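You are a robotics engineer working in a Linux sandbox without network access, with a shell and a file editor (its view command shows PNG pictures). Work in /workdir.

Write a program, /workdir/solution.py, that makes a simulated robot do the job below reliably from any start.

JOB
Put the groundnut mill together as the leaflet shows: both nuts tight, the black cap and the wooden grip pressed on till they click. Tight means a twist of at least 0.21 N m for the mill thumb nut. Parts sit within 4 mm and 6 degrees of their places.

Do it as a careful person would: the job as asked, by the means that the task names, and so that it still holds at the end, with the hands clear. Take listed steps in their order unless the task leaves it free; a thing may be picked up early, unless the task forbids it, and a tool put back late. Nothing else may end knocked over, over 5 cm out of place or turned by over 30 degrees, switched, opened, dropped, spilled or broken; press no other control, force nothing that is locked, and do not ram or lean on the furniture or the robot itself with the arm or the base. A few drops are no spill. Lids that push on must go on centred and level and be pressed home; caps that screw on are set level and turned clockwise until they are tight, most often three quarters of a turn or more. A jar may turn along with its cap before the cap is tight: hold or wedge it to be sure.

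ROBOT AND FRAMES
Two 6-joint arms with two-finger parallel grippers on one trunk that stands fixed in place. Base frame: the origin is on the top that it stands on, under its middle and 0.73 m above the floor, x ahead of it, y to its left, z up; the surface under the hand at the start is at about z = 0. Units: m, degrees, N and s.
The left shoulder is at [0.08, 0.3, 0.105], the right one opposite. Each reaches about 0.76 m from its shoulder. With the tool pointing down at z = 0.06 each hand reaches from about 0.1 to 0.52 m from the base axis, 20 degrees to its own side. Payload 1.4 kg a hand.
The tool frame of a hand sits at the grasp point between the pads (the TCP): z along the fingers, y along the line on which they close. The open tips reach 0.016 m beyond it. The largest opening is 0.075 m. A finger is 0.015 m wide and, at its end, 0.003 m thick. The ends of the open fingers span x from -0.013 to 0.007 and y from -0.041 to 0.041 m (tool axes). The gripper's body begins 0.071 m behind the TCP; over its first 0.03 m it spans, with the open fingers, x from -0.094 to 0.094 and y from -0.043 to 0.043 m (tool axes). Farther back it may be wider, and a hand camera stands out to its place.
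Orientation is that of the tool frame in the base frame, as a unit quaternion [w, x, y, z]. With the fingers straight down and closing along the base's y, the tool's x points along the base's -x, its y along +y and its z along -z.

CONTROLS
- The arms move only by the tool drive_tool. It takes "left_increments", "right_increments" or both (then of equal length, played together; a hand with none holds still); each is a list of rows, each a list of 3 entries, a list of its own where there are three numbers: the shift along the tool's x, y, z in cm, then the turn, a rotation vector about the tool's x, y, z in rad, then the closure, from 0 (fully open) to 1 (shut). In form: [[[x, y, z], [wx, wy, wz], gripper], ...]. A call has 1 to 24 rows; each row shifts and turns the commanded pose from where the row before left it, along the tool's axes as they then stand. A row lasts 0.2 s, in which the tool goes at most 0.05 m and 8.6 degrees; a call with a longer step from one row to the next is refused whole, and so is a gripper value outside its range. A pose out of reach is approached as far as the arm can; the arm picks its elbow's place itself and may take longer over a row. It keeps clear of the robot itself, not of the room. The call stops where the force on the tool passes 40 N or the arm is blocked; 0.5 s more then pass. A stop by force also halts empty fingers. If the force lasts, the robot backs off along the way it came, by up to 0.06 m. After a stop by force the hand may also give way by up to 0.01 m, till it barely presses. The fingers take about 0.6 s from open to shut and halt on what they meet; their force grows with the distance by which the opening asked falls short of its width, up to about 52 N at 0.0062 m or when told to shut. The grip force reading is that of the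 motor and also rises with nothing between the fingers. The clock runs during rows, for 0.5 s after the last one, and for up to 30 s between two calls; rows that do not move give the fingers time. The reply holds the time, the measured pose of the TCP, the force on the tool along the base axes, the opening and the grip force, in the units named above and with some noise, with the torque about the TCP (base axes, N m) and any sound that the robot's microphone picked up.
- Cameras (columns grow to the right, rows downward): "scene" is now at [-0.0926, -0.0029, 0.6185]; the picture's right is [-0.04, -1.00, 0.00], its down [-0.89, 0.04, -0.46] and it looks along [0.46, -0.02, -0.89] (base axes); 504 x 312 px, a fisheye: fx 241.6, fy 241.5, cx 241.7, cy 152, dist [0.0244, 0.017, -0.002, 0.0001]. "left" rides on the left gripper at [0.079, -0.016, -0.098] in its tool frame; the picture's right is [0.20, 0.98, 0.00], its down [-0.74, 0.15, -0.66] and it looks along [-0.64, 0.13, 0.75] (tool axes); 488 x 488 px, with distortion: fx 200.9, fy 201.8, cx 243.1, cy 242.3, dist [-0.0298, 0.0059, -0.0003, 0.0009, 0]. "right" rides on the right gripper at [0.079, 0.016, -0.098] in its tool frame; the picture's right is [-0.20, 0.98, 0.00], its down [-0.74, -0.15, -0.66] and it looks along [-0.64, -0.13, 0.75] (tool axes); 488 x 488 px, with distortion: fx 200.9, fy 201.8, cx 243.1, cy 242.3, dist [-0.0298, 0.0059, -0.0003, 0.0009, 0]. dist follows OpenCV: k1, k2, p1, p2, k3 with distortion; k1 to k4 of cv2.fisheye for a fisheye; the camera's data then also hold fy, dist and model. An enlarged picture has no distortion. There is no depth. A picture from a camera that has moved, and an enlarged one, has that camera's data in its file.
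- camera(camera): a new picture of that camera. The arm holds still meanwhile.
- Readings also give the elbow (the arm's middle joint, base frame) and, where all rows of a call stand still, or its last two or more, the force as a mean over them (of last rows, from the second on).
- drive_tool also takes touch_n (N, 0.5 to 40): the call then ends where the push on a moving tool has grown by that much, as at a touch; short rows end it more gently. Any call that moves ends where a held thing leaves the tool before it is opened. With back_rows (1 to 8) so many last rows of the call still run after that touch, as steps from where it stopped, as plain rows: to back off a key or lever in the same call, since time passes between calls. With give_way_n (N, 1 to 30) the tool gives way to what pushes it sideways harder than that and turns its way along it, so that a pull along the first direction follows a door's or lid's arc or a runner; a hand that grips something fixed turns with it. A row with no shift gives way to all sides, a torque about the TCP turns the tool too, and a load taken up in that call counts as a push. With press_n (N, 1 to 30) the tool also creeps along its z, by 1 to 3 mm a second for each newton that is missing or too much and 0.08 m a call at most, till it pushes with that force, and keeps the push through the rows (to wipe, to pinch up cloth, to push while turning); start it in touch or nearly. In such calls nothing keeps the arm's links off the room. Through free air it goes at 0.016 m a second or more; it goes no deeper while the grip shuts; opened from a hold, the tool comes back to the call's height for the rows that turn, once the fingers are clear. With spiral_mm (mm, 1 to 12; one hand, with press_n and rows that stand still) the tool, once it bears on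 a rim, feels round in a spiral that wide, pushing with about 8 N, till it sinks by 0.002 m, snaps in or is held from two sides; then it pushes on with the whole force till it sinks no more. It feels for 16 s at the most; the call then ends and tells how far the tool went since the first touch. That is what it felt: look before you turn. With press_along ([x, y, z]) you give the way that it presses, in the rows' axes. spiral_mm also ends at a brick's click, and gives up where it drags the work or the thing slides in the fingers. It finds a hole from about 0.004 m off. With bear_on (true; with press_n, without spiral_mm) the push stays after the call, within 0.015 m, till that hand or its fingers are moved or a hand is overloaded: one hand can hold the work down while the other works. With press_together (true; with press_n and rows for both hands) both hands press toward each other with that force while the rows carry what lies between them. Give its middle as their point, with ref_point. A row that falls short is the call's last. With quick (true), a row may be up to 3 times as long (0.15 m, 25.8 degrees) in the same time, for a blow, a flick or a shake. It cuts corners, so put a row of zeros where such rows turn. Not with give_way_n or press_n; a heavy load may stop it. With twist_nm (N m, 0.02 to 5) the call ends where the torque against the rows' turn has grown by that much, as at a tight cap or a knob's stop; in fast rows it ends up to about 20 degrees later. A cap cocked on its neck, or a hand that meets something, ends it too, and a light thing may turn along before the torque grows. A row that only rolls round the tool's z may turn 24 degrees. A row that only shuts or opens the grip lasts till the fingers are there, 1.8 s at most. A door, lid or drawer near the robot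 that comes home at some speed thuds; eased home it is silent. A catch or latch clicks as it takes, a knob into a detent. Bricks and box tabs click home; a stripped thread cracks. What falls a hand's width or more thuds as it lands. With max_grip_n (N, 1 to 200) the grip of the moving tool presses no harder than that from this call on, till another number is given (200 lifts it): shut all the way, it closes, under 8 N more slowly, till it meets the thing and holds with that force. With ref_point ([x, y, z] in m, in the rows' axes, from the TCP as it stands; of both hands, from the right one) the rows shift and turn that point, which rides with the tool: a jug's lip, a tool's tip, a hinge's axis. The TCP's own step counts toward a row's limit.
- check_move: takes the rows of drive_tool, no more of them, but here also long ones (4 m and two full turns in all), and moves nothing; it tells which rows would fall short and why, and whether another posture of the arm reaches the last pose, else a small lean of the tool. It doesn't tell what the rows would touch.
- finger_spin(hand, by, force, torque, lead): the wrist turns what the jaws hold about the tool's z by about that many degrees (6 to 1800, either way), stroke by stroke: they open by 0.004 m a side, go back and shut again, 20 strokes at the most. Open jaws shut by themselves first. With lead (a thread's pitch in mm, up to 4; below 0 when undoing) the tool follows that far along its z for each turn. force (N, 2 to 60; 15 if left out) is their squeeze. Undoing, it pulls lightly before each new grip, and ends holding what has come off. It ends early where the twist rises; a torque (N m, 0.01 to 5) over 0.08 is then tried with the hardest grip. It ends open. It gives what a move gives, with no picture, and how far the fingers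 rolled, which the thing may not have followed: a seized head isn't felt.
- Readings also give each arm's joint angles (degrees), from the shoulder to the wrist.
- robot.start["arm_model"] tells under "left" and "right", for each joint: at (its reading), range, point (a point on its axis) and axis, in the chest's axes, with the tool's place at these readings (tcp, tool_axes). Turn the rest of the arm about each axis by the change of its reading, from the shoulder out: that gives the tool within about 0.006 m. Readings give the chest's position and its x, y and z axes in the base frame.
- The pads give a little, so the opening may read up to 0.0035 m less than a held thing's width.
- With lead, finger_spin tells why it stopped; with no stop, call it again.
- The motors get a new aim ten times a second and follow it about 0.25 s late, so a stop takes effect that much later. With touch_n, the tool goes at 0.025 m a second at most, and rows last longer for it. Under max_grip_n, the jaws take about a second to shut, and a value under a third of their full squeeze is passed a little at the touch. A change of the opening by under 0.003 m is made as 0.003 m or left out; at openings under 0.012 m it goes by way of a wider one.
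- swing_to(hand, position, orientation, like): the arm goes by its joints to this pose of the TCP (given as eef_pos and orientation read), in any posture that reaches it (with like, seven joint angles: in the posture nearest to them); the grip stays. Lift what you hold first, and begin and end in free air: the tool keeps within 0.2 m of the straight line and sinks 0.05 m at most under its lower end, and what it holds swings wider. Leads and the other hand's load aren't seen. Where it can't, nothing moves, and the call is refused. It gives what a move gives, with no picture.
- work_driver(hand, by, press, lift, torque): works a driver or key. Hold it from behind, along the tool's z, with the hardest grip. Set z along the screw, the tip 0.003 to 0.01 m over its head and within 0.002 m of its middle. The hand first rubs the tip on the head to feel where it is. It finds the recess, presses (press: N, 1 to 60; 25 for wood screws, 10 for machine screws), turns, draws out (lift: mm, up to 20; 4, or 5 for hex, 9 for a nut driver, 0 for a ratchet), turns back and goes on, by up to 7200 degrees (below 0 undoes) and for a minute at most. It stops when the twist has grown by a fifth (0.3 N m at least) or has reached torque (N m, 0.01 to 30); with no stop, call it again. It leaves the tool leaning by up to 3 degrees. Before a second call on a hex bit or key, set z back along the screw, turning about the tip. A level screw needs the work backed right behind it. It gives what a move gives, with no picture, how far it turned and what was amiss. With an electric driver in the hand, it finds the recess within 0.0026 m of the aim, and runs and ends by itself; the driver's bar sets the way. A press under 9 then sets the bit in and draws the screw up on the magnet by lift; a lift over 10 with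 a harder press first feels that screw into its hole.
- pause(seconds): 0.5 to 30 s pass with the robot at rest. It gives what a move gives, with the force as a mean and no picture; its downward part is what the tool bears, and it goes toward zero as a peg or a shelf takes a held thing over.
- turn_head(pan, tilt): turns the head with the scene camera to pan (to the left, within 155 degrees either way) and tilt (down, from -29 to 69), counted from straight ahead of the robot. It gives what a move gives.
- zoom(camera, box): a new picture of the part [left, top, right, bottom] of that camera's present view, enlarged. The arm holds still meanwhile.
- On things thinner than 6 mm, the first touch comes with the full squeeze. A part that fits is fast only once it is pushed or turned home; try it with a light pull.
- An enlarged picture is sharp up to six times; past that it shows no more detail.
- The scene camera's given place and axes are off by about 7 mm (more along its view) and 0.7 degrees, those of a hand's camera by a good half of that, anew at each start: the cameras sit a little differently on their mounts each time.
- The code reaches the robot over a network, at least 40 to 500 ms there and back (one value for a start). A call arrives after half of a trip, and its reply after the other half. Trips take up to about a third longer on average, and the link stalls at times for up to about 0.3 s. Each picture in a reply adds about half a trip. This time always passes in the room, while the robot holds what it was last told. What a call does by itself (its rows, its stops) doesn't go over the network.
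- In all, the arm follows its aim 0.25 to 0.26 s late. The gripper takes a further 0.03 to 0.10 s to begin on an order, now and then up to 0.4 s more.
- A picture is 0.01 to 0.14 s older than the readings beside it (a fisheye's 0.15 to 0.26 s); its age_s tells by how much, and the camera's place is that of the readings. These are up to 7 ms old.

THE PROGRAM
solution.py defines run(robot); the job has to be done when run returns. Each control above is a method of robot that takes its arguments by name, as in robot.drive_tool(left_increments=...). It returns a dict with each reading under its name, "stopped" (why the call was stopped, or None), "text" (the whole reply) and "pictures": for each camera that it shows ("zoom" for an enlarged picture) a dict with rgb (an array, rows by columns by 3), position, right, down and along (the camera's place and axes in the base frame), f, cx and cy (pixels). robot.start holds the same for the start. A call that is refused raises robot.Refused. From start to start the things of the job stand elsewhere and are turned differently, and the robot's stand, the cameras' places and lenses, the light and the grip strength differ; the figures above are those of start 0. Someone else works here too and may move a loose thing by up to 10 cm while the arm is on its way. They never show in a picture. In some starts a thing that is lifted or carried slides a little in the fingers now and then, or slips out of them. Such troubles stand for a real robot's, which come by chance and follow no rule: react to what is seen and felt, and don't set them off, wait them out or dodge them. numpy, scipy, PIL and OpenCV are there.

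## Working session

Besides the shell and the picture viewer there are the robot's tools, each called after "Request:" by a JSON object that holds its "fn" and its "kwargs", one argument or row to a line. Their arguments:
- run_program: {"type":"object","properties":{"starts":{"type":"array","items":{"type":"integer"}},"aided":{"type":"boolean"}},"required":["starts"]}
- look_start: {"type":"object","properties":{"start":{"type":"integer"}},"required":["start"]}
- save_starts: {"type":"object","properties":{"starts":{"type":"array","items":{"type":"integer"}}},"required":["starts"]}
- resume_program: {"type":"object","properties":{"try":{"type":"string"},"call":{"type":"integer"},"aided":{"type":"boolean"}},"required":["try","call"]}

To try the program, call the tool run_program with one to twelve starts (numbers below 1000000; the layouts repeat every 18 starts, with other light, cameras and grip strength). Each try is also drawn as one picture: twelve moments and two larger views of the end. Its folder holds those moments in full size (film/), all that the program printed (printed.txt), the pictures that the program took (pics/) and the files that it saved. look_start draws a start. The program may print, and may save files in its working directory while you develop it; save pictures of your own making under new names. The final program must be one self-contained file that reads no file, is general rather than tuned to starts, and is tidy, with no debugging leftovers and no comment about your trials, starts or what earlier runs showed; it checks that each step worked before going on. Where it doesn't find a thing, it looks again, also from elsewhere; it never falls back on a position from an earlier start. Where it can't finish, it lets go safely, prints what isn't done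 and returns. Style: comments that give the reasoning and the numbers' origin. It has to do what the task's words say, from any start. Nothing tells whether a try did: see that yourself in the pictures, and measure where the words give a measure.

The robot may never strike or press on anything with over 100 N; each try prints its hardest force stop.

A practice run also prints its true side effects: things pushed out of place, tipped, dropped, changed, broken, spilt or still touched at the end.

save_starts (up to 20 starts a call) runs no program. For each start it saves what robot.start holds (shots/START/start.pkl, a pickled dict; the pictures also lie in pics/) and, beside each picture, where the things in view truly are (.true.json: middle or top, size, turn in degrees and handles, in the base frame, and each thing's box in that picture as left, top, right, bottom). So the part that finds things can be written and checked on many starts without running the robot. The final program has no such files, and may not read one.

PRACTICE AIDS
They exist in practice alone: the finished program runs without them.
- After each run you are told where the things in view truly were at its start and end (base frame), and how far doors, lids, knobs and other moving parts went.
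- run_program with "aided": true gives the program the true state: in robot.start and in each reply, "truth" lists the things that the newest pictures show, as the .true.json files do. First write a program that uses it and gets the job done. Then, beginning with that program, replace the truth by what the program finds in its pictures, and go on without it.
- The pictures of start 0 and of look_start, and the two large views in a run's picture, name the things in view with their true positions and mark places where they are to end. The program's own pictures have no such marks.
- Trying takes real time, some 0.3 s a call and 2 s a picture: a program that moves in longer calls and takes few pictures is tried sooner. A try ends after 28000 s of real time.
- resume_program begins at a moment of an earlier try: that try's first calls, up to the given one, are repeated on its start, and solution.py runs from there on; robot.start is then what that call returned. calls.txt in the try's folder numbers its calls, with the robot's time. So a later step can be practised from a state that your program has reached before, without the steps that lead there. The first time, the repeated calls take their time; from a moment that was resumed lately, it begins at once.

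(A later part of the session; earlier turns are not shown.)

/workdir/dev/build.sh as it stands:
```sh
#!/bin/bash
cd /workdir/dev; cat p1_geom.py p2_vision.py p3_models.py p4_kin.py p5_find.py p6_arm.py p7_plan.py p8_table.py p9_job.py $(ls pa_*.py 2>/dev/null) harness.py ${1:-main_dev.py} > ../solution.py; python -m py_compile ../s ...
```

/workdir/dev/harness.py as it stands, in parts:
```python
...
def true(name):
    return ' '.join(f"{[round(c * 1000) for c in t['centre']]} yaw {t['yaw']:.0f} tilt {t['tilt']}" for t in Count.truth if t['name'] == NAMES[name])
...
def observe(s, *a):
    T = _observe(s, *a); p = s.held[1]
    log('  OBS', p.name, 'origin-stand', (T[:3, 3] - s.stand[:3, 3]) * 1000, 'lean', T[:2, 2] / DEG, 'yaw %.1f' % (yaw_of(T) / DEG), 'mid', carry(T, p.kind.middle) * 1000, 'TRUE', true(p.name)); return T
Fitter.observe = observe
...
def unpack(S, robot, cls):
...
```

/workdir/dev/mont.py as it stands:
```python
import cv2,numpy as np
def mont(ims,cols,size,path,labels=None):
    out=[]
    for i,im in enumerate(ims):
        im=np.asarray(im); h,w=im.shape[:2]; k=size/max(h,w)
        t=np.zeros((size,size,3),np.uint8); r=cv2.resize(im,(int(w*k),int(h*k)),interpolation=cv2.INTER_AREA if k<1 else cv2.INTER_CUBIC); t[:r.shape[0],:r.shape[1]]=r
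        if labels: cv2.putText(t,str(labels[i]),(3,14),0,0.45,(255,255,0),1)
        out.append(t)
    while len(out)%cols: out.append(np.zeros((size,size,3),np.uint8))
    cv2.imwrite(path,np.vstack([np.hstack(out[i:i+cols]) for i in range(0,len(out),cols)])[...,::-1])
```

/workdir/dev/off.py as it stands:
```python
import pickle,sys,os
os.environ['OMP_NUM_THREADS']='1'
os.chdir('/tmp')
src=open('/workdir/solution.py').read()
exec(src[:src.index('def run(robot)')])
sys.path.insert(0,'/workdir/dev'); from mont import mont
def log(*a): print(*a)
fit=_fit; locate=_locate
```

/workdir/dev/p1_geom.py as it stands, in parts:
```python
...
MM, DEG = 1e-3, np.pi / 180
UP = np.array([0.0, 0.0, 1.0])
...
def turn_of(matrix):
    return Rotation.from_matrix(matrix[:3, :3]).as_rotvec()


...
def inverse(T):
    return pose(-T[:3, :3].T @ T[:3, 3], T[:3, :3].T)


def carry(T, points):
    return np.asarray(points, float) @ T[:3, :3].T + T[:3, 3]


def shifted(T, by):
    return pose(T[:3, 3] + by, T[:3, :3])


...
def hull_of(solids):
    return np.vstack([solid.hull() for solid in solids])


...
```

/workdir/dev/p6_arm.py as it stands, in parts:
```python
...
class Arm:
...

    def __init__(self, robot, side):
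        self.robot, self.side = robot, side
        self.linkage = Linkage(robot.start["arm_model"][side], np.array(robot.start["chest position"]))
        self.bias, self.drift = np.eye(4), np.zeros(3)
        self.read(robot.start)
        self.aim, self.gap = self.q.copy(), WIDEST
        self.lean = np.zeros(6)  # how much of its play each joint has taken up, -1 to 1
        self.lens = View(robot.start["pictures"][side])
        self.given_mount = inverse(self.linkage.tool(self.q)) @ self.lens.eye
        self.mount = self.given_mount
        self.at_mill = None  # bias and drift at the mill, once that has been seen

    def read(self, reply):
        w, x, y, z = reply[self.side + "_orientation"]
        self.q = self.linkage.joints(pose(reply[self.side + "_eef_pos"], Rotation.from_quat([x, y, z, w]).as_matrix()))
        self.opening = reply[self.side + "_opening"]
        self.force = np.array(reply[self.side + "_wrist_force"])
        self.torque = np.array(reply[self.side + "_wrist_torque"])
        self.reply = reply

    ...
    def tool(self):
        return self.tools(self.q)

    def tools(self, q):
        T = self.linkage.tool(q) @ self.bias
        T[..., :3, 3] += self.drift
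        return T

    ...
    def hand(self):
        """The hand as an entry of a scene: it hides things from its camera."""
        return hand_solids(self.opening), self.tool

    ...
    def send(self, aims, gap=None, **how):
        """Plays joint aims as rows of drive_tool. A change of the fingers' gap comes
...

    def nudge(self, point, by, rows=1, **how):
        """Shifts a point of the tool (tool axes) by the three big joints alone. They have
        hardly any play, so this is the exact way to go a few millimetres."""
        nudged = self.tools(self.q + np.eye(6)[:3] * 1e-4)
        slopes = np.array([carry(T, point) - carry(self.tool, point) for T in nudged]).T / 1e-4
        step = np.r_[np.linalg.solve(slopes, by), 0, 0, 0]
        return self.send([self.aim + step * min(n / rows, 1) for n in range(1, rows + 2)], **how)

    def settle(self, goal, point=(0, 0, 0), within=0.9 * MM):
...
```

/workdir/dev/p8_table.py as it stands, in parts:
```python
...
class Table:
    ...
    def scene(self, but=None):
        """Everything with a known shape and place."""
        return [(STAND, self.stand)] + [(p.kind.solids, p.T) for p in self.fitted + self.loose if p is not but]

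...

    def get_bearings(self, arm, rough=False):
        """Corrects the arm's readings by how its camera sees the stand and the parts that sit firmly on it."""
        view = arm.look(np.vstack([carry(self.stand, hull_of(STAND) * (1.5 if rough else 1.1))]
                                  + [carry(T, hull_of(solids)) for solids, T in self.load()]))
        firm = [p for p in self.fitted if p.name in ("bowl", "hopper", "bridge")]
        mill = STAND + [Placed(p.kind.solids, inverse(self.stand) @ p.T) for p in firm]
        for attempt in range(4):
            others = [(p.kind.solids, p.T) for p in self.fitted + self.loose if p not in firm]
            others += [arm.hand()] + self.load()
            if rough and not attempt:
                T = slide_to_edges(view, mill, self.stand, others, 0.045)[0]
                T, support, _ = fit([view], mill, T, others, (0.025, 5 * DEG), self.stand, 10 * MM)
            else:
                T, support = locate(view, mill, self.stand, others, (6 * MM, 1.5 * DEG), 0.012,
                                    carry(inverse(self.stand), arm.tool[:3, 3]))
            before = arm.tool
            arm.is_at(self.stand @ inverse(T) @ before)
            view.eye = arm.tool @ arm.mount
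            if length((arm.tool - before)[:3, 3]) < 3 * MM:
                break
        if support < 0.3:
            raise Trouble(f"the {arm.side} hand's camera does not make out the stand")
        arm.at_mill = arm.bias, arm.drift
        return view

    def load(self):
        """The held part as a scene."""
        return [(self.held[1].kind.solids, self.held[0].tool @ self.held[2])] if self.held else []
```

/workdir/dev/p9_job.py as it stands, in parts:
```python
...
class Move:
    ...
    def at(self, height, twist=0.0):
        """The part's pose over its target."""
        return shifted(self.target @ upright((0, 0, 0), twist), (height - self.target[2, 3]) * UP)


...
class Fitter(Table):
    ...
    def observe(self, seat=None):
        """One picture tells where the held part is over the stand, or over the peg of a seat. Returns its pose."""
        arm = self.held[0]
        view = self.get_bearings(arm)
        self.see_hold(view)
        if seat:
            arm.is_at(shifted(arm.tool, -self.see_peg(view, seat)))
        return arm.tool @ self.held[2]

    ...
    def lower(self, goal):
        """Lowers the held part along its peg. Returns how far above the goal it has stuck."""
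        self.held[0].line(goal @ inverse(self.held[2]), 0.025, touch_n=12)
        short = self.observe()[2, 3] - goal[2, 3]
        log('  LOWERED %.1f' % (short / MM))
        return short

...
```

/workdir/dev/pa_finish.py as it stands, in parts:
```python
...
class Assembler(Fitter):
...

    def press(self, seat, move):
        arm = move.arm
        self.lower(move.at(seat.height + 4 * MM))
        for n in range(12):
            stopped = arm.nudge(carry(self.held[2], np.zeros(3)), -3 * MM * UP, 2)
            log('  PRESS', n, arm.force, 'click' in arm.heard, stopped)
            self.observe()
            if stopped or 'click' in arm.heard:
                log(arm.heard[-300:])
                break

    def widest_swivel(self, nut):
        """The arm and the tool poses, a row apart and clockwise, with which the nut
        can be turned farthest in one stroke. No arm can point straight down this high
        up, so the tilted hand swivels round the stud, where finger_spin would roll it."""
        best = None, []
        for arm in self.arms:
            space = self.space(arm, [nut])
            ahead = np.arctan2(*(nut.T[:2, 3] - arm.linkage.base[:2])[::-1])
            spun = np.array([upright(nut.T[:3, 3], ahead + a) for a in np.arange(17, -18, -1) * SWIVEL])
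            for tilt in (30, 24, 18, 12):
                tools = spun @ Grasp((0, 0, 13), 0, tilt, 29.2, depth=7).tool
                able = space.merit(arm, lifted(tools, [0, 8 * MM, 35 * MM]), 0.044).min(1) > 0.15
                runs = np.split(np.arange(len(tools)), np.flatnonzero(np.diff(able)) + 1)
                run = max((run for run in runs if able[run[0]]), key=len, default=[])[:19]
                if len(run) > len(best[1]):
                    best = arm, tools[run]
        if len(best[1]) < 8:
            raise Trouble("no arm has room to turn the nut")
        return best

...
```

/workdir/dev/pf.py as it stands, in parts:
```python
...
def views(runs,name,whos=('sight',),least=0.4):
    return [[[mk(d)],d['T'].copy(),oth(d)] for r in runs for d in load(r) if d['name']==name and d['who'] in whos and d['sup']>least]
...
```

```bash
cd /workdir; ls start0 start0/pics shots | head -40; python - <<'E'
import json,glob
for f in glob.glob('/workdir/start0/pics/*scene*.json')+glob.glob('/workdir/shots/0/pics/*scene*true.json'):
    print(f); d=json.load(open(f)); 
    print(str(d)[:3500])
E
tail -3 runs/028_start0/calls.txt | cut -c1-300
```

```text
shots:
0
1
10
11
12
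13
14
15
16
17
2
3
4
6
7
8
9

start0:
pics

start0/pics:
000_left.json
000_left.png
000_right.json
000_right.png
000_scene.json
000_scene.png
/workdir/start0/pics/000_scene.json
{'position': [-0.0926, -0.0029, 0.6185], 'right': [-0.0439, -0.999, 0.0], 'down': [-0.8858, 0.039, -0.4623], 'along': [0.4619, -0.0203, -0.8867], 'f': 241.6, 'cx': 241.7, 'cy': 152.0, 'fy': 241.5, 'dist': [0.0244, 0.017, -0.002, 0.0001], 'model': 'fisheye', 'age_s': 0.223}
/workdir/shots/0/pics/000_scene.true.json
{'time_s': 0.0, 'things': [{'name': 'paste bowl', 'centre': [0.405, 0.283, 0.017], 'size': [0.112, 0.109, 0.034], 'yaw': -98.0, 'tilt': 0, 'foot_top_z': [0.0, 0.034], 'box': [130, 91, 165, 124]}, {'name': 'mill spindle', 'centre': [0.418, -0.19, 0.1], 'size': [0.01, 0.01, 0.187], 'yaw': -92.0, 'tilt': 0, 'foot_top_z': [0.006, 0.193], 'box': [288, 55, 303, 93]}, {'name': 'lower burr', 'centre': [0.153, -0.037, 0.008], 'size': [0.056, 0.056, 0.015], 'yaw': 146.0, 'tilt': 0, 'foot_top_z': [0.0, 0.015], 'box': [239, 164, 260, 185]}, {'name': 'upper burr', 'centre': [0.243, -0.178, 0.011], 'size': [0.056, 0.056, 0.021], 'yaw': -37.0, 'tilt': 0, 'foot_top_z': [0.0, 0.021], 'box': [286, 135, 305, 153]}, {'name': 'feed worm', 'centre': [0.384, -0.265, 0.017], 'size': [0.025, 0.025, 0.034], 'yaw': 147.0, 'tilt': 0, 'foot_top_z': [0.0, 0.034], 'box': [310, 98, 318, 110]}, {'name': 'mill hopper', 'centre': [0.219, 0.271, 0.026], 'size': [0.166, 0.106, 0.052], 'yaw': -176.0, 'tilt': 0, 'foot_top_z': [0.0, 0.052], 'box': [123, 127, 159, 183]}, {'name': 'bridge bar', 'centre': [0.127, 0.089, 0.007], 'size': [0.168, 0.024, 0.014], 'yaw': 143.0, 'tilt': 0, 'foot_top_z': [0.0, 0.014], 'box': [182, 162, 225, 213]}, {'name': 'spacer collar', 'centre': [0.243, -0.285, 0.015], 'size': [0.022, 0.022, 0.03],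 'yaw': 36.0, 'tilt': 0, 'foot_top_z': [0.0, 0.03], 'box': [324, 135, 334, 147]}, {'name': 'mill crank', 'centre': [0.477, 0.083, 0.021], 'size': [0.118, 0.024, 0.041], 'yaw': 99.0, 'tilt': 0, 'foot_top_z': [0.0, 0.041], 'box': [191, 83, 225, 95]}, {'name': 'mill thumb nut', 'centre': [0.346, -0.145, 0.01], 'size': [0.03, 0.03, 0.019], 'yaw': -18.0, 'tilt': 0, 'foot_top_z': [0.0, 0.019], 'box': [275, 110, 286, 120]}, {'name': 'mill thumb nut', 'centre': [0.45, -0.318, 0.01], 'size': [0.03, 0.03, 0.019], 'yaw': 32.0, 'tilt': 0, 'foot_top_z': [0.0, 0.019], 'box': [319, 86, 329, 95]}, {'name': 'spindle cap', 'centre': [0.256, -0.098, 0.01], 'size': [0.022, 0.022, 0.02], 'yaw': -14.0, 'tilt': 0, 'foot_top_z': [0.0, 0.02], 'box': [264, 137, 273, 146]}, {'name': 'crank grip', 'centre': [0.603, -0.266, 0.014], 'size': [0.029, 0.029, 0.056], 'yaw': -25.0, 'tilt': 87, 'foot_top_z': [-0.002, 0.029], 'box': [299, 54, 306, 68]}, {'name': 'little burner cap', 'centre': [0.425, -0.385, 0.008], 'size': [0.056, 0.056, 0.015], 'yaw': -90.0, 'tilt': 0, 'foot_top_z': [0.0, 0.015], 'box': [335, 89, 351, 104]}, {'name': 'spindle holder', 'centre': [0.418, -0.19, 0.023], 'size': [0.08, 0.07, 0.045], 'yaw': -92.0, 'tilt': 0, 'foot_top_z': [0.0, 0.045], 'box': [277, 83, 306, 109]}, {'name': 'burner crown', 'centre': [0.425, -0.48, 0.011], 'size': [0.058, 0.058, 0.021], 'yaw': -90.0, 'tilt': 0, 'foot_top_z': [0.0, 0.021], 'box': [358, 89, 366, 102]}]}
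736 1429.8 s drive_tool
737 1433.8 s drive_tool
738 1433.8 s zoom
```

View /workdir/runs/028_start0/film.png

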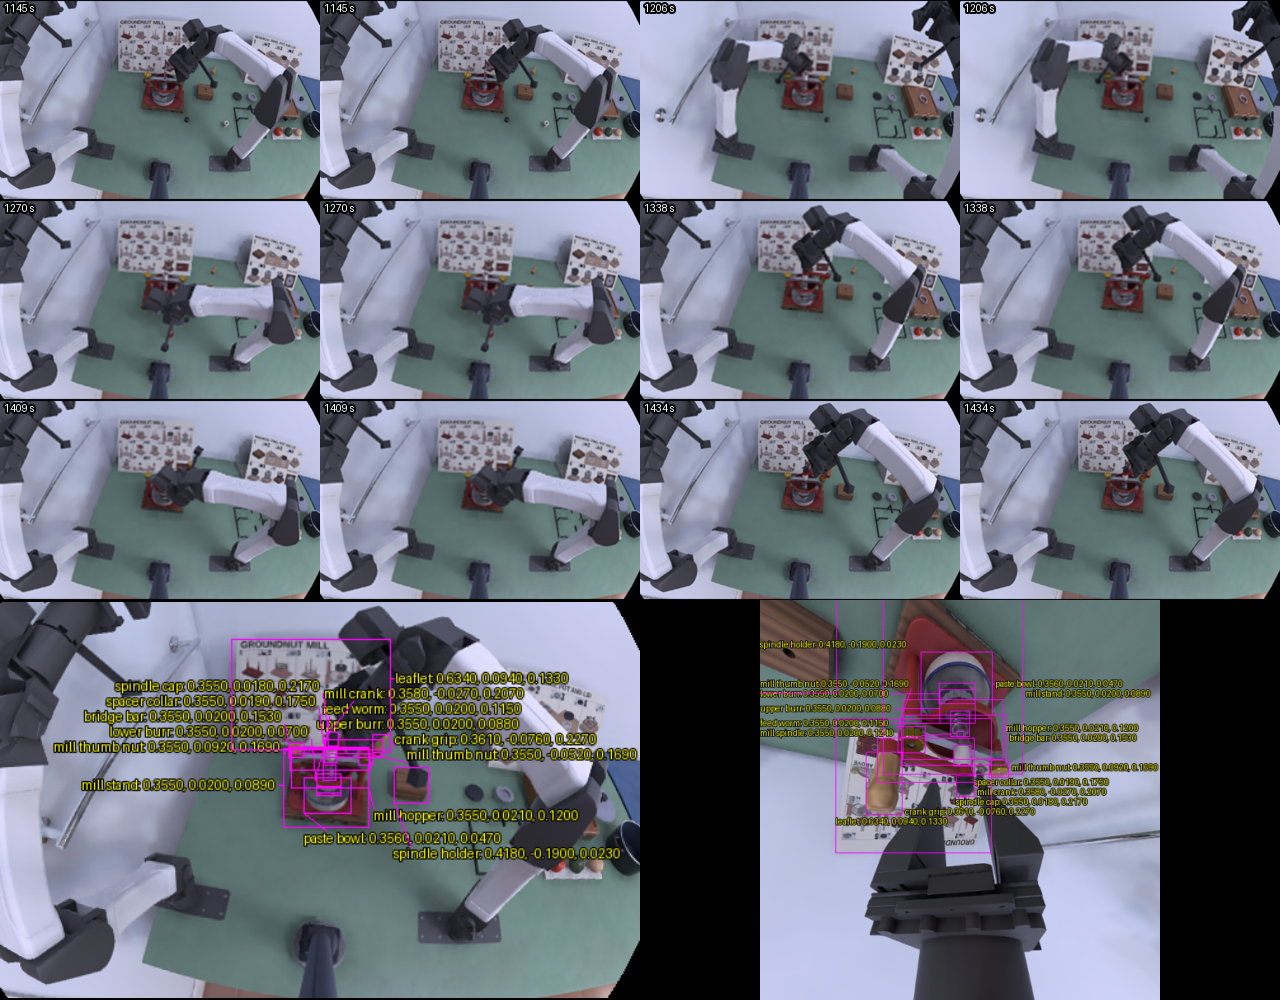

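```bash
cd /workdir; ls runs/028_start0/pics | tail -8; ls runs/028_start0/film; python - <<'E'
import cv2,glob,numpy as np
fs=sorted(glob.glob('/workdir/runs/028_start0/pics/*.png'))
print(len(fs))
import sys; sys.path.insert(0,'/workdir/dev')
from mont import mont
sel=[f for f in fs if any(k in f for k in ('0616','0680','0738','0676','616_','680_','738_','676_'))]
print(sel)
E
```

```text
789_zoom.json
789_zoom.png
791_zoom.json
791_zoom.png
793_zoom.json
793_zoom.png
798_zoom.json
798_zoom.png
00_1145s.png
01_1145s.png
02_1206s.png
03_1206s.png
04_1270s.png
05_1270s.png
06_1338s.png
07_1338s.png
08_1409s.png
09_1409s.png
10_1434s.png
11_1434s.png
77
['/workdir/runs/028_start0/pics/616_zoom.png', '/workdir/runs/028_start0/pics/676_zoom.png']
```

```bash
cd /workdir; dev/pic 028 520 2 f0616_inspect f0680_inspect f0738_inspect f0676_get
```

```text
4
```

View /tmp/m.png

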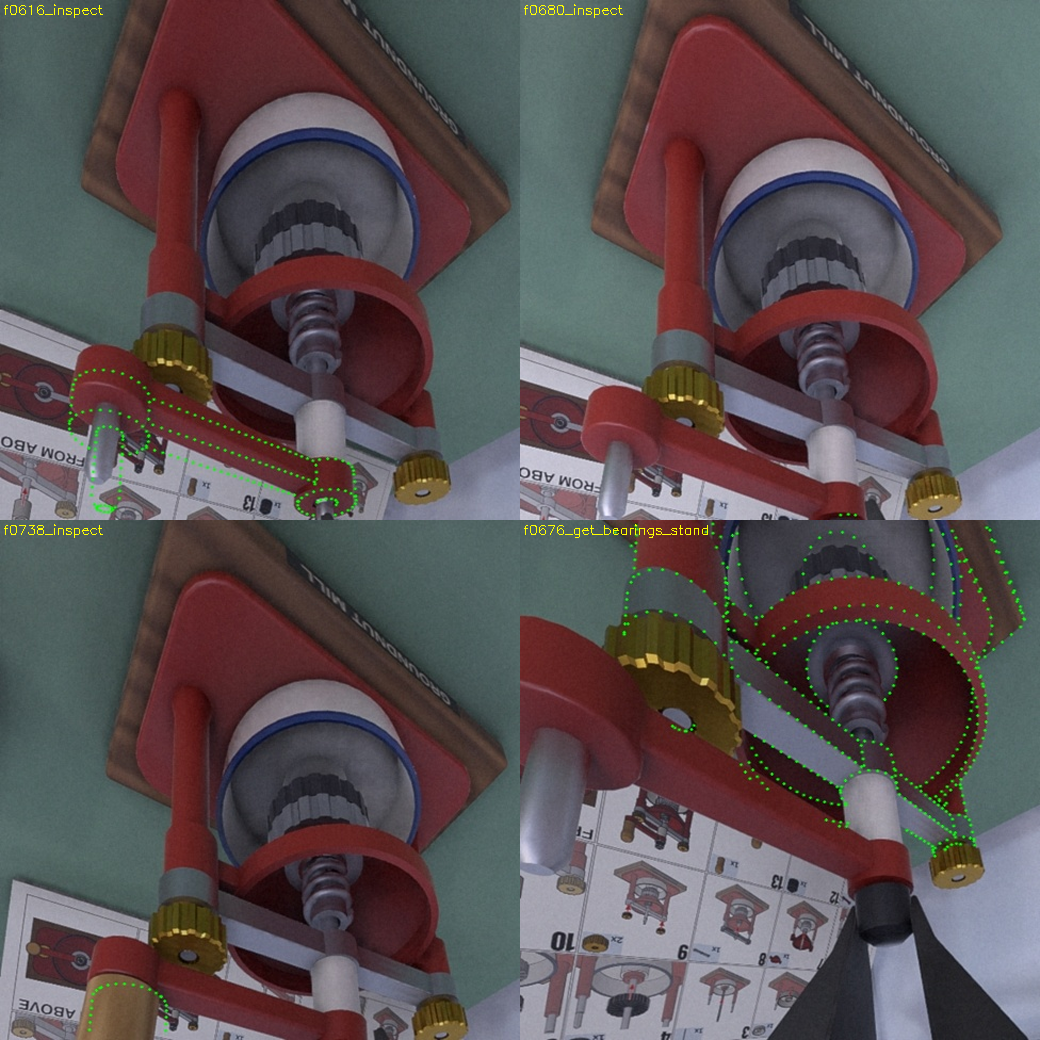

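```bash
cd /workdir/dev; cat vw.py; cat > t40.py <<'E'
exec(open('/workdir/dev/off.py').read())
import re
S=pickle.load(open('/workdir/runs/028_start0/state_12.pkl','rb')); job=unpack(S,None,Assembler)
arm=job.arms[1]; L=arm.linkage
print('low',L.low/DEG,'high',L.high/DEG,'links',L.links,'offset',L.offset, L.base, L.shoulder)
f=open('/workdir/runs/028_start0/views.pkl','rb'); Q={}; H={}
while True:
    try: d=pickle.load(f)
    except EOFError: break
    Q[d['n']]=d['arm'][1]
    if d['who']=='see_hold': H[d['n']]=d['T']
rows={}
for l in open('/workdir/runs/028_start0/log.txt'):
    m=re.match(r'\[(\d+)\]',l)
    if not m: continue
    n=int(m.group(1)); A=[np.array(x.split(),float) for x in re.findall(r'\[([-\d\. ]+)\]',l)[1:]] if ('drive r' in l or ' sag' in l) else None
    if 'drive r' in l: rows.setdefault(n,{}).update(F=A[1],M=A[2])
    if ' sag' in l and n in rows: rows[n]['sag']=A[0]
def jac(q):
    T=L.tool(q); J=np.zeros((6,6))
    for i in range(6):
        T2=L.tool(q+np.eye(6)[i]*1e-5); J[:3,i]=(T2-T)[:3,3]/1e-5; J[3:,i]=turn_of(T2@inverse(T))/1e-5
    return J
X=[];Y=[]
for n,r in rows.items():
    if n+1 in Q and 'sag' in r and (650<n<677 or 708<n<735):
        q=Q[n+1]; tau=-jac(q).T@np.r_[r['F'],r['M']]
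        print(n,np.round(q/DEG),'sag',r['sag'],'tau',tau,'hold',H[n+1][:3,3]*1000)
        X.append(r['sag']*DEG);Y.append(tau)
X=np.array(X);Y=np.array(Y)
for i in range(6): print(i,np.polyfit(X[:,i],Y[:,i],1))
E
python t40.py | sed 's/  */ /g'
```

```text
exec(open('/workdir/dev/off.py').read())
def load(run):
    import glob
    f=open(glob.glob(f'/workdir/runs/{run}*/views.pkl')[0],'rb'); out=[]
    while True:
        try: d=pickle.load(f)
        except EOFError: return out
        out.append(d)
def mk(d):
    rgb=cv2.imdecode(d['png'],1); E=d['eye']
    return View(dict(rgb=rgb,f=d['focal'][0],fy=d['focal'][1],cx=d['centre'][0],cy=d['centre'][1],right=E[:3,0],down=E[:3,1],along=E[:3,2],position=E[:3,3]))
def oth(d,drop=()):
    return [((KINDS[n].solids if n in KINDS else STAND) if isinstance(n,str) else hand_solids(n),X) for n,X in d['others'] if n not in drop]
low [-147.99 -27.99 -11.76 -74.24 -88. -118. ] high [173.01 178.01 161.24 101.76 88. 118. ] links (0.2640698581815047, 0.25222943920169194, 0.07403035133003488) offset [ 0.04 -0. 0.17] [ 0.06 -0.3 0.06] [0.02 0.1 ]
651 [46. 75. 53. 74. 10. -9.] sag [ 0.05 0.81 1.5 -0.08 -1.36 0.13] tau [ 0.44 -0.99 2.63 2.18 0.1 0.14] hold [ 7.5 -0.96 19.99]
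653 [45. 76. 55. 73. 10. -9.] sag [ 0.07 -0.12 0.29 1.3 -1.28 0.01] tau [ 0.23 0.37 -0.49 -0.32 0.05 0.03] hold [ 7.52 -0.69 19.99]
655 [45. 76. 55. 73. 10. -8.] sag [ 0.23 -0.17 0.6 1.4 -1.48 0.1 ] tau [-0.51 -0.13 -1.73 -1.95 -0.15 -0.08] hold [ 7.6 -0.51 19.91]
657 [46. 76. 55. 73. 10. -8.] sag [ 0.11 -0.37 0.82 1.39 -1.31 0.05] tau [ 0.25 -2.03 1.52 0.27 -0.01 0.02] hold [ 7.65 -0.4 19.86]
659 [46. 75. 55. 73. 10. -8.] sag [ 0.12 -0.38 1.08 1.46 -1.43 -0.03] tau [-0.43 -3.68 2.24 0.04 -0.28 -0.03] hold [ 7.71 -0.42 19.79]
661 [45. 75. 55. 73. 10. -8.] sag [ 0.22 -0.54 1.31 1.42 -1.5 -0.06] tau [ 0.23 -6.23 4.68 0.94 -0.13 -0. ] hold [ 7.79 -0.41 19.68]
663 [46. 75. 55. 73. 10. -8.] sag [ 0.17 -0.62 1.6 1.3 -1.62 -0.19] tau [ 0.23 -6.81 4.82 0.73 -0.13 -0.04] hold [ 7.83 -0.44 19.59]
665 [45. 75. 55. 72. 10. -8.] sag [ 0.17 -1.07 1.28 1.88 -1.61 -0.33] tau [ 0.4 -7.47 4.22 -0.31 -0.07 -0.03] hold [ 7.91 -0.45 19.45]
667 [45. 75. 55. 72. 10. -8.] sag [ 0.22 -1.1 1.53 1.82 -1.72 -0.29] tau [-0.16 -8.5 5.4 0.29 -0.34 -0.12] hold [ 8.05 -0.4 19.29]
669 [45. 75. 56. 71. 10. -8.] sag [ 0.18 -1.38 1.09 2.4 -1.73 -0.22] tau [-0.2 -8.23 4.84 -0.15 -0.34 -0.13] hold [ 8.15 -0.41 19.14]
671 [45. 74. 55. 72. 10. -8.] sag [ 0.21 -1.07 1.91 1.84 -1.71 -0.36] tau [-0.21 -9.6 5.95 0.25 -0.41 -0.11] hold [ 8.13 -0.33 19.12]
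673 [46. 74. 55. 72. 10. -8.] sag [ 0.13 -1.12 2.27 1.65 -1.77 -0.32] tau [ 0.02 -9.3 4.87 -0.66 -0.31 -0.13] hold [ 8.19 -0.34 19.09]
675 [45. 74. 55. 72. 10. -8.] sag [ 0.28 -1.28 2.22 1.57 -1.79 -0.37] tau [ 0.02 -10.71 5.71 -0.64 -0.35 -0.15] hold [ 8.23 -0.29 18.99]
710 [ 65. 93. 97. 63. -54. -111.] sag [ 0.49 0.95 1.29 -0.75 -1.03 -0.03] tau [ 2.12 -0.13 -1.47 -0.88 0.24 -0.25] hold [-16.89 -0.37 18.62]
712 [ 65. 93. 97. 63. -54. -111.] sag [ 0.56 0.52 0.81 -0.12 -1.03 0.19] tau [ 0.04 -0.45 0.11 -0.11 0.14 -0.03] hold [-16.8 -0.16 18.61]
714 [ 65. 93. 97. 62. -55. -111.] sag [ 0.66 0.64 1.1 -0.05 -0.66 -0.06] tau [ 0.27 -0.88 0.32 -0.14 0.27 -0.08] hold [-16.95 -0.06 18.6 ]
716 [ 65. 92. 97. 62. -55. -111.] sag [ 0.47 0.77 1.34 0.31 -0.01 -0.3 ] tau [ 1.6 -0.78 -0.66 -0.55 0.3 -0.33] hold [-16.89 -0.42 18.46]
718 [ 65. 92. 98. 61. -56. -111.] sag [ 0.49 0.44 0.98 0.98 0.57 -0.67] tau [ 0.02 -1.65 1. 0.05 0.46 -0.17] hold [-16.93 -0.47 18.48]
720 [ 65. 92. 98. 61. -56. -111.] sag [ 0.56 0.08 0.89 1.47 0.78 -0.57] tau [-0.02 -1.85 1.55 0.33 0.55 -0.17] hold [-16.97 -0.52 18.37]
722 [ 65. 92. 98. 61. -57. -110.] sag [ 0.57 0.36 1.29 1.52 1.52 -0.9 ] tau [-0.34 -2.35 2.3 0.56 0.73 -0.1 ] hold [-17.08 -0.35 18.33]
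724 [ 65. 92. 98. 60. -57. -110.] sag [ 0.51 0.1 1.12 2.12 1.93 -0.95] tau [-0.12 -2.65 2.71 0.71 0.81 -0.14] hold [-17.11 -0.35 18.17]
726 [ 66. 91. 98. 60. -58. -110.] sag [ 0.48 0.33 1.26 2.35 2.59 -1.47] tau [-0.34 -2.76 2.69 0.7 0.85 -0.19] hold [-17.32 -0.25 17.8 ]
728 [ 66. 91. 98. 60. -58. -109.] sag [ 0.46 0.28 1.56 2.26 2.82 -1.88] tau [ 0.51 -2.85 2.05 0.4 0.94 -0.38] hold [-17.07 -0.44 17.49]
730 [ 65. 90. 98. 60. -59. -109.] sag [ 0.55 0.38 1.68 2.56 3.49 -2.21] tau [ 1.1 -2.77 1.47 0.14 0.98 -0.48] hold [-17.13 -0.23 17. ]
732 [ 65. 90. 99. 59. -60. -109.] sag [ 0.57 0.15 1.41 3.34 4.07 -2.13] tau [-0.41 -3.02 3.27 0.99 0.95 -0.23] hold [-16.92 -0.26 16.63]
0 [31.63 0. ]
1 [242.41 -3.24]
2 [191.44 -1.91]
3 [ 7.76 -0.08]
4 [13.65 0.25]
5 [ 8.12 -0.05]
```

```bash
cd /workdir/dev; python - <<'E'
import re
s=open('p6_arm.py').read()
s=s.replace('''    def nudge(self, point, by, rows=1, **how):
        """Shifts a point of the tool (tool axes) by the three big joints alone. They have
        hardly any play, so this is the exact way to go a few millimetres."""
        nudged = self.tools(self.q + np.eye(6)[:3] * 1e-4)
        slopes = np.array([carry(T, point) - carry(self.tool, point) for T in nudged]).T / 1e-4
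        step = np.r_[np.linalg.solve(slopes, by), 0, 0, 0]
        return self.send([self.aim + step * min(n / rows, 1) for n in range(1, rows + 2)], **how)
''','''    def slopes(self, point):
        """How a point of the tool (tool axes) moves with each joint, 3 x 6."""
        return np.array([carry(T, point) - carry(self.tool, point) for T in self.tools(self.q + np.eye(6) * 1e-4)]).T / 1e-4

    def nudge(self, point, by, rows=1, force=0.0, **how):
        """Shifts a point of the tool by the three big joints alone. They have hardly any play, so
        this is the exact way to go a few millimetres. `force` (N) is added to the point's downward
        push: each joint is aimed ahead by as much as its share will bend it, or the soft wrist
        would turn the push aside."""
        slopes = self.slopes(point)
        step = np.r_[np.linalg.solve(slopes[:, :3], by), 0, 0, 0] - force * slopes[2] / self.STIFFNESS
        aims = [np.clip(self.aim + step * min(n / rows, 1), self.linkage.low, self.linkage.high) for n in range(1, rows + 2)]
        return self.send(aims, **how)
''')
s=s.replace('''
    def __init__(self, robot, side):''','''    STIFFNESS = np.array([200, 240, 190, 11, 11, 10])  # N m a radian, measured while pressing

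    def __init__(self, robot, side):''')
open('p6_arm.py','w').write(s)
s=open('pa_finish.py').read()
a=s.index('    def press('); b=s.index('    def widest_swivel')
s=s[:a]+'''    def press(self, seat, move):
        arm = move.arm
        self.lower(move.at(seat.height + 4 * MM))
        point = carry(self.held[2], np.zeros(3))
        for n in range(3):
            arm.nudge(point, -3 * MM * UP, 2)
        start, last, pushed = self.observe(), carry(arm.linkage.tool(arm.q), point), 0
        T = start
        for n in range(12):
            now = carry(arm.linkage.tool(arm.q), point)
            by = (start - T)[:3, 3] * [1, 1, 0] * (seat.name == "grip") + (now - last)[2] * UP
            last = now
            stopped = arm.nudge(point, by, 3, force=4)
            pushed += 4
            log('  PRESS', pushed, arm.force, 'click' in arm.heard, stopped, true('crank'), arm.q / DEG)
            T = self.observe()
            if stopped or 'click' in arm.heard:
                log(arm.heard[-400:].replace('\\n', ' | '))
                break
        if not stopped:
            arm.nudge(point, np.zeros(3), 6, force=-pushed)
        for n in range(2):
            arm.nudge(point, 5 * MM * UP, 2)
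            self.observe()
            log('  EASED', arm.force, true('crank'))

'''+s[b:]
open('pa_finish.py','w').write(s)
s=open('p8_table.py').read()
s=s.replace('''                                  + [carry(T, hull_of(solids)) for solids, T in self.load()]))''','''                                  + [carry(T, hull_of(solids)) for solids, T in self.load() + list(also)]))''')
s=s.replace("def get_bearings(self, arm, rough=False):","def get_bearings(self, arm, rough=False, also=()):")
open('p8_table.py','w').write(s)
s=open('p9_job.py').read()
s=s.replace('''        view = self.get_bearings(arm)
        others = self.scene(but=part) + [arm.hand()]''','''        view = self.get_bearings(arm, also=[(part.kind.solids, shifted(part.T, 0.01 * UP))])
        others = self.scene(but=part) + [arm.hand()]''')
open('p9_job.py','w').write(s)
E
./build.sh
```

```text
(no output)
```

Request:
{"fn": "resume_program", "kwargs": {
  "try": "026_start0",
  "call": 524,
  "aided": true
}}

```text
start 0: the program ran to its end; ended at 1457 s after 230 calls; force stops 2, the hardest at 43 N; side effects: none; picture: runs/029_start0/film.png
truly, at the start (base frame, m): paste bowl middle [0.405, 0.283, 0.017], turned -98.0 degrees; mill spindle middle [0.418, -0.19, 0.1], turned -92.0 degrees; lower burr middle [0.153, -0.037, 0.008], turned 146.0 degrees; upper burr middle [0.243, -0.178, 0.011], turned -37.0 degrees; feed worm middle [0.384, -0.265, 0.017], turned 147.0 degrees; mill hopper middle [0.219, 0.271, 0.026], turned -176.0 degrees; bridge bar middle [0.127, 0.089, 0.007], turned 143.0 degrees; spacer collar middle [0.243, -0.285, 0.015], turned 36.0 degrees; mill crank middle [0.477, 0.083, 0.021], turned 99.0 degrees; mill thumb nut middle [0.346, -0.145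, 0.01], turned -18.0 degrees; mill thumb nut middle [0.45, -0.318, 0.01], turned 32.0 degrees; spindle cap middle [0.256, -0.098, 0.01], turned -14.0 degrees; crank grip middle [0.603, -0.266, 0.014], turned -25.0 degrees; little burner cap middle [0.425, -0.385, 0.008], turned -90.0 degrees; spindle holder middle [0.418, -0.19, 0.023], turned -92.0 degrees; burner crown middle [0.425, -0.48, 0.011], turned -90.0 degrees
truly, at the end (base frame, m): paste bowl middle [0.355, 0.021, 0.047], turned -128.0 degrees; mill spindle middle [0.355, 0.02, 0.124], turned -24.0 degrees; lower burr middle [0.355, 0.02, 0.07], turned 177.0 degrees; upper burr middle [0.355, 0.02, 0.088], turned -9.0 degrees; feed worm middle [0.355, 0.02, 0.115], turned 141.0 degrees; mill hopper middle [0.355, 0.021, 0.12], turned 90.0 degrees; bridge bar middle [0.355, 0.02, 0.153], turned 90.0 degrees; spacer collar middle [0.355, 0.02, 0.175], turned 77.0 degrees; mill crank middle [0.361, -0.027, 0.207], turned -84.0 degrees; mill thumb nut middle [0.355, -0.052, 0.169], turned -42.0 degrees; mill thumb nut middle [0.355, 0.092, 0.169], turned 48.0 degrees; spindle cap middle [0.355, 0.019, 0.217], turned 8.0 degrees; crank grip middle [0.366, -0.075, 0.227], turned -179.0 degrees; mill stand middle [0.355, 0.02, 0.089], turned -90.0 degrees; spindle holder middle [0.418, -0.19, 0.023], turned -92.0 degrees; leaflet middle [0.634, 0.094, 0.133], turned -88.0 degrees
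10 563; crank: the fingers met something on their way to the crank
11 634; 12 695; 13 754;
```

```bash
cd /workdir; W=250 dev/lg 029 560 760 '   sag|get_bearings|see_hold|travel|sight|see_lean|PEG|see_peg' | awk '/TAKE|TROUBLE|INSPECT|LOWERED|SUNK|PRESS|EASED|stopped|click|TRUE \[\(/{print; if(/PRESS|EASED/)p=1; next} p&&/OBS/{print; p=0}' | sed 's/origin-stand//; s/mid \[[^]]*\]//' | cut -c1-400
```

```text
[562] INSPECT collar sup 0.67 [-1.71 -0.59 0.92] [ 0.16 -0.09]
[563] TRUE [('nut', '[355, -52, 169] yaw -42 tilt 0 [355, 92, 169] yaw 48 tilt 0'), ('collar', '[354, 19, 175] yaw 74 tilt 0')]
[563] === TAKE crank left merit 0.95 at [476.2 87.09 20.53] head -57 tilt 39 -> head 24 tilt 39 pt [0. 0. 8.] twist 0
[582] drive l 10 {'touch_n': 12} [244.1 -22.1 21.9] F [-1 6 -1] M [ 0.01 -0.08 -0.02] o 26.2 stopped in row 10 (left hand): the force on the tool changed by as much as was asked; the commanded pose now lies on the row's line, as far along as the tool
[584] === TAKE crank right merit 0.78 at [200. -10. 20.5] head -0 tilt 34 -> head 90 tilt 34 pt [30. 0. 7.] twist -29
[595] TROUBLE the fingers met something on their way to the crank
[597] === TAKE crank right merit 0.77 at [200. -10. 20.5] head 1 tilt 34 -> head 90 tilt 34 pt [30. 0. 7.] twist -29
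[626] SUNK 5.1
[628] LOWERED -1.8
[634] INSPECT crank sup 0.29 [ 0.6 -0.43 -1.02] [ 0.71 -1.61]
[634] TRUE [('collar', '[354, 20, 175] yaw 74 tilt 1'), ('crank', '[353, -27, 207] yaw -91 tilt 5')]
[634] === TAKE cap right merit 0.81 at [256.88 -97.45 10. ] head 50 tilt 34 -> head 60 tilt 34 pt [ 0. 0. 11.] twist 0
[653] SUNK 2.9
[661] SUNK 2.5
[669] SUNK 3.7
[671] LOWERED -2.2
[676] PRESS 4 [-1. 0. 14.2] False None [354, -26, 208] yaw -92 tilt 4 [45.59 75. 54.32 73.47 9.76 -8.7 ]
[677] OBS cap  [ 1.92 0.31 206.06] lean [0.83 0.17] yaw 60.3  TRUE [356, 20, 216] yaw -3 tilt 1
[678] PRESS 8 [-3. -2.5 16.1] False None [354, -26, 208] yaw -92 tilt 4 [45.52 74.98 54.56 73.5 9.74 -8.74]
[679] OBS cap  [ 1.92 0.38 205.9 ] lean [0.9 0.19] yaw 60.3  TRUE [356, 20, 216] yaw -3 tilt 1
[680] PRESS 12 [-1.1 -1.9 21. ] False None [355, -26, 208] yaw -92 tilt 4 [45.66 74.92 55.55 73.31 9.64 -8.54]
[681] OBS cap  [ 1.82 0.42 205.81] lean [0.85 0.02] yaw 60.4  TRUE [356, 20, 216] yaw -3 tilt 1
[682] PRESS 16 [-2.9 -2. 30.9] False None [354, -26, 209] yaw -92 tilt 1 [45.78 74.36 55.58 73.58 9.66 -8.65]
[683] OBS cap  [ 1.28 0.72 204.98] lean [1.76 0.43] yaw 60.4  TRUE [356, 20, 215] yaw -3 tilt 0
[684] PRESS 20 [-5.3 -4. 38.4] False None [354, -25, 210] yaw -92 tilt 0 [45.63 74.05 55.65 73.67 9.87 -8.72]
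[685] OBS cap  [ 1.32 0.96 204.82] lean [2.28 1.08] yaw 60.5  TRUE [356, 21, 215] yaw -3 tilt 0
[686] drive r 4 [348.1 26.8 229.6] F [-5 -6 12] M [-0.24 0.09 -0.06] o 20.5 stopped in row 2 (right hand): the force on the tool passed its limit at 43 N (the readings are from after the stop); the commanded pose is now the measured one 
[686] PRESS 24 [-5.2 -6. 12.4] False stopped in row 2 (right hand): the force on the tool passed its limit at 43 N (the readings are from after the stop); the commanded pose is now the measured one [354, -25, 210] yaw -92 tilt 0 [45.77 75.09 55.13 72
[687] OBS cap  [ 1. 1.04 204.99] lean [2.55 1.27] yaw 60.5  TRUE [356, 21, 215] yaw -3 tilt 0
[689] EASED [ 0.1 -0.5 12.2] [354, -25, 210] yaw -92 tilt 0
[691] OBS cap  [ 0.67 0.93 205.14] lean [2.63 1.04] yaw 60.6  TRUE [355, 21, 216] yaw -3 tilt 0
[691] EASED [ 1.3 -0.2 6.9] [354, -25, 210] yaw -92 tilt 0
[695] INSPECT cap sup 0.68 [ 1.09 -0.01 -0.1 ] [0.11 0.04]
[695] TRUE [('crank', '[352, -26, 209] yaw -92 tilt 2'), ('cap', '[354, 19, 216] yaw -3 tilt 1')]
[695] === TAKE grip right merit 0.32 at [ 606.26 -263.44 13.41] head -24 tilt 29 -> head 170 tilt 58 pt [ 0. 0. 20.] twist 0
[712] OBS grip  [ 1.95 -79.73 243.18] lean [4.18 3.79] yaw 169.3  TRUE [359, -57, 269] yaw 167 tilt 6
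[725] SUNK 6.9
[727] LOWERED 1.1
[732] PRESS 4 [ 0.1 -6.5 2.6] False None [356, -25, 209] yaw -88 tilt 2 [ 64.67 91.3 93.67 66.47 -52.61 -111.72]
[733] OBS grip  [ 4.8 -92.45 205.78] lean [-0.99 0.22] yaw 169.2  TRUE [358, -71, 233] yaw 167 tilt 3
[734] PRESS 8 [-1.7 -3.8 10.4] False None [357, -25, 208] yaw -89 tilt 5 [ 64.53 90.87 93.77 66.75 -51.98 -110.19]
[735] OBS grip  [ 4.78 -92.52 202.74] lean [ 0.3 -1.73] yaw 168.2  TRUE [359, -72, 230] yaw 166 tilt 3
[736] PRESS 12 [-0.3 -5.6 13.4] False None [357, -26, 207] yaw -88 tilt 7 [ 64.47 90.07 94.02 66.5 -52.07 -108.58]
[737] OBS grip  [ 5.61 -92.39 199.77] lean [ 1.49 -3.44] yaw 167.2  TRUE [360, -73, 227] yaw 165 tilt 4
[738] PRESS 16 [ 1.2 -7.7 17.7] False None [357, -27, 206] yaw -88 tilt 7 [ 64.62 89.22 94.77 66.14 -52.02 -108.22]
[739] OBS grip  [ 4.91 -93.52 197.07] lean [ 2.41 -4.29] yaw 166.9  TRUE [360, -75, 225] yaw 165 tilt 4
[740] PRESS 20 [ 3.4 -7.2 22.3] False None [358, -27, 205] yaw -88 tilt 9 [ 64.81 87.83 95.12 66.9 -51.8 -106.93]
[741] OBS grip  [ 5.45 -94.1 188.8 ] lean [ 1.1 -3.16] yaw 165.9  TRUE [361, -75, 223] yaw 165 tilt 5
[742] PRESS 24 [-2. -7.9 35.5] False None [358, -27, 205] yaw -88 tilt 8 [ 65.17 86.95 95.78 66.41 -52.63 -105.63]
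[743] OBS grip  [ 6.81 -93.74 185.39] lean [-0.54 -3.64] yaw 165.2  TRUE [361, -75, 223] yaw 165 tilt 5
[744] drive r 4 [344.8 -68.9 210. ] F [ 0 -3 9] M [0.46 0.17 0.17] o 23.1 stopped in row 4 (right hand): the force on the tool passed its limit at 42 N (the readings are from after the stop); the commanded pose is now the measured one 
[744] PRESS 28 [-0.4 -3.3 9.3] False stopped in row 4 (right hand): the force on the tool passed its limit at 42 N (the readings are from after the stop); the commanded pose is now the measured one [359, -26, 207] yaw -87 tilt 6 [ 65.32 87.04 95.19 6
[745] OBS grip  [ 8.78 -93.2 189.26] lean [-3.11 -2. ] yaw 164.0  TRUE [362, -74, 227] yaw 165 tilt 2
[747] EASED [0.8 4.3 5.4] [359, -26, 207] yaw -86 tilt 5
[749] OBS grip  [ 5.37 -93.61 200.51] lean [ 3.7 -1.57] yaw 164.2  TRUE [362, -74, 228] yaw 166 tilt 3
[749] EASED [-0.7 0.3 -0.7] [358, -26, 207] yaw -87 tilt 5
[754] INSPECT grip sup 0.39 [ 1.94 -2.49 -0.68] [ 0.21 -1.13]
[754] TRUE [('cap', '[355, 19, 217] yaw 8 tilt 1'), ('grip', '[366, -75, 227] yaw -179 tilt 5')]
```

```bash
cd /workdir; grep -rhiE "sound|heard|thud|click|microph|snap" runs/*/log.txt runs/*/printed.txt | cut -c1-250 | sort | uniq | head; grep -c . runs/029_start0/calls.txt; grep -h "^\[686\] " runs/029_start0/log.txt | tail -1 | cut -c1-600; W=300 dev/lg 029 652 675 '   sag|get_bearings|see_hold|travel|sight|see_lean|PEG|see_peg' | sed 's/origin-stand//; s/mid \[[^]]*\]//'
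```

```text
[114]    drive r 1  [347.7  29.5 201.1] F [-1  0 -3] M [-0.06  0.08 -0.01] o 65.6  heard: thud stops so far: 1, the hardest at 48 N
[682]    drive r 4  [346.3  24.6 219.9] F [-3 -2 31] M [-0.07  0.04 -0.04] o 20.5  heard: snap
[734]    drive r 4  [344.2 -67.4 226.5] F [-2 -4 10] M [ 0.42 -0.16  0.01] o 23.3  heard: pop
754
[686]   PRESS 24 [-5.2 -6.  12.4] False stopped in row 2 (right hand): the force on the tool passed its limit at 43 N (the readings are from after the stop); the commanded pose is now the measured one [354, -25, 210] yaw -92 tilt 0 [45.77 75.09 55.13 72.7   9.75 -8.52]
[652] drive r 4 [347.9 24.5 242.2] F [0 0 3] M [-0.05 0.13 0.02] o 20.5 
[653] OBS cap  [ 0.06 -0.28 214.11] lean [1.49 0.67] yaw 60.5  TRUE [354, 20, 224] yaw -2 tilt 1
[653] SUNK 2.9
[654] drive r 3 [349. 24.9 250.1] F [5 6 6] M [-0.02 0.08 0. ] o 20.5 
[655] OBS cap  [ 1.36 1.82 220.7 ] lean [ 0.61 -0.1 ] yaw 60.5  TRUE [355, 20, 231] yaw -3 tilt 1
[656] drive r 2 [348.2 24.4 249.8] F [5 5 3] M [-0.03 0.05 -0.07] o 20.5 
[657] drive r 2 [347.6 22.6 248.3] F [5 6 5] M [-0.02 0.07 0. ] o 20.5 
[658] drive r 2 [347.9 23. 250. ] F [-1 -1 -4] M [0. 0.04 0. ] o 20.5 
[659] OBS cap  [ 0.04 -0.55 220.86] lean [0.67 0.07] yaw 60.4  TRUE [354, 19, 231] yaw -3 tilt 1
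[660] drive r 4 [348.1 22.7 242.7] F [-3 -3 -1] M [0.01 0.06 0. ] o 20.5 
[661] OBS cap  [ -0.05 -1.69 214.48] lean [1.25 0.9 ] yaw 60.4  TRUE [354, 18, 225] yaw -3 tilt 1
[661] SUNK 2.5
[662] drive r 3 [349.8 24.1 250.5] F [-1 1 -2] M [ 0.02 -0.02 -0.02] o 20.5 
[663] OBS cap  [ 2.06 1.25 221.06] lean [ 0.54 -0.04] yaw 60.4  TRUE [356, 20, 232] yaw -3 tilt 1
[664] drive r 2 [348.5 23.1 250.5] F [5 6 4] M [0.07 0.04 0. ] o 20.5 
[665] drive r 2 [348.8 23. 250.3] F [2 1 1] M [0.04 0.01 0.04] o 20.5 
[666] drive r 2 [349.1 23. 250.2] F [-2 0 0] M [ 0. 0.02 -0.02] o 20.5 
[667] OBS cap  [ 1.32 -0.27 221.53] lean [0.7 0.2] yaw 60.3  TRUE [355, 18, 232] yaw -3 tilt 1
[668] drive r 4 [349.2 22.9 241.4] F [-6 -5 -5] M [0.04 0. 0. ] o 20.5 
[669] OBS cap  [ 1.29 -1.92 213.29] lean [1.47 1.05] yaw 60.3  TRUE [355, 18, 224] yaw -3 tilt 1
[669] SUNK 3.7
[670] drive r 3 {'touch_n': 12} [346.7 23.8 235.4] F [5 5 6] M [-0.03 0.11 0.03] o 20.5 
[671] OBS cap  [ 0.32 -1.69 206.27] lean [1.11 0.59] yaw 60.3  TRUE [355, 18, 217] yaw -3 tilt 1
[671] LOWERED -2.2
[672] drive r 3 [348.5 24.1 235. ] F [4 3 8] M [-0.06 0.11 0.04] o 20.5 
[673] drive r 3 [348.7 24.2 234.5] F [-1 -1 4] M [-0.05 0.05 0.01] o 20.5 
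[674] drive r 3 [349. 25.3 233.6] F [-6 -5 2] M [-0.09 -0.02 -0.01] o 20.5 
[675] OBS cap  [ 2.06 0.29 206.09] lean [0.85 0.02] yaw 60.3  TRUE [356, 20, 217] yaw -3 tilt 1
```

```bash
cd /workdir; ls runs/002_start0 runs/002_start0/pics runs/003_start0/pics | head -70; grep -n "zoom\|camera" runs/002_start0/solution.py runs/003_start0/solution.py | head -20
```

```text
runs/002_start0:
pics

runs/002_start0/pics:
000_left.json
000_left.png
000_right.json
000_right.png
000_scene.json
000_scene.png

runs/003_start0/pics:
000_left.json
000_left.png
000_right.json
000_right.png
000_scene.json
000_scene.png
002_scene.json
002_scene.png
003_zoom.json
003_zoom.png
004_zoom.json
004_zoom.png
005_zoom.json
005_zoom.png
006_zoom.json
006_zoom.png
007_zoom.json
007_zoom.png
009_scene.json
009_scene.png
010_zoom.json
010_zoom.png
011_zoom.json
011_zoom.png
012_zoom.json
012_zoom.png
013_zoom.json
013_zoom.png
014_zoom.json
014_zoom.png
runs/003_start0/solution.py:5:    r=robot.camera(camera='scene')
runs/003_start0/solution.py:14:    r=robot.zoom(camera='scene',box=[int(u-70),int(v-60),int(u+70),int(v+50)])
runs/003_start0/solution.py:15:    print(r['text']); print({k:v for k,v in r['pictures']['zoom'].items() if k!='rgb'}, r['pictures']['zoom']['rgb'].shape)
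runs/003_start0/solution.py:18:            robot.zoom(camera='scene',box=[int(u+dx-40),int(v+dy-30),int(u+dx+40),int(v+dy+30)])
runs/003_start0/solution.py:20:    r=robot.camera(camera='scene')
runs/003_start0/solution.py:22:        robot.zoom(camera='scene',box=b)grep: runs/002_start0/solution.py: No such file or directory
```

```bash
cd /workdir; dev/pic 003 600 2 pics/004_zoom.png pics/005_zoom.png pics/006_zoom.png pics/007_zoom.png
```

```text
4
```

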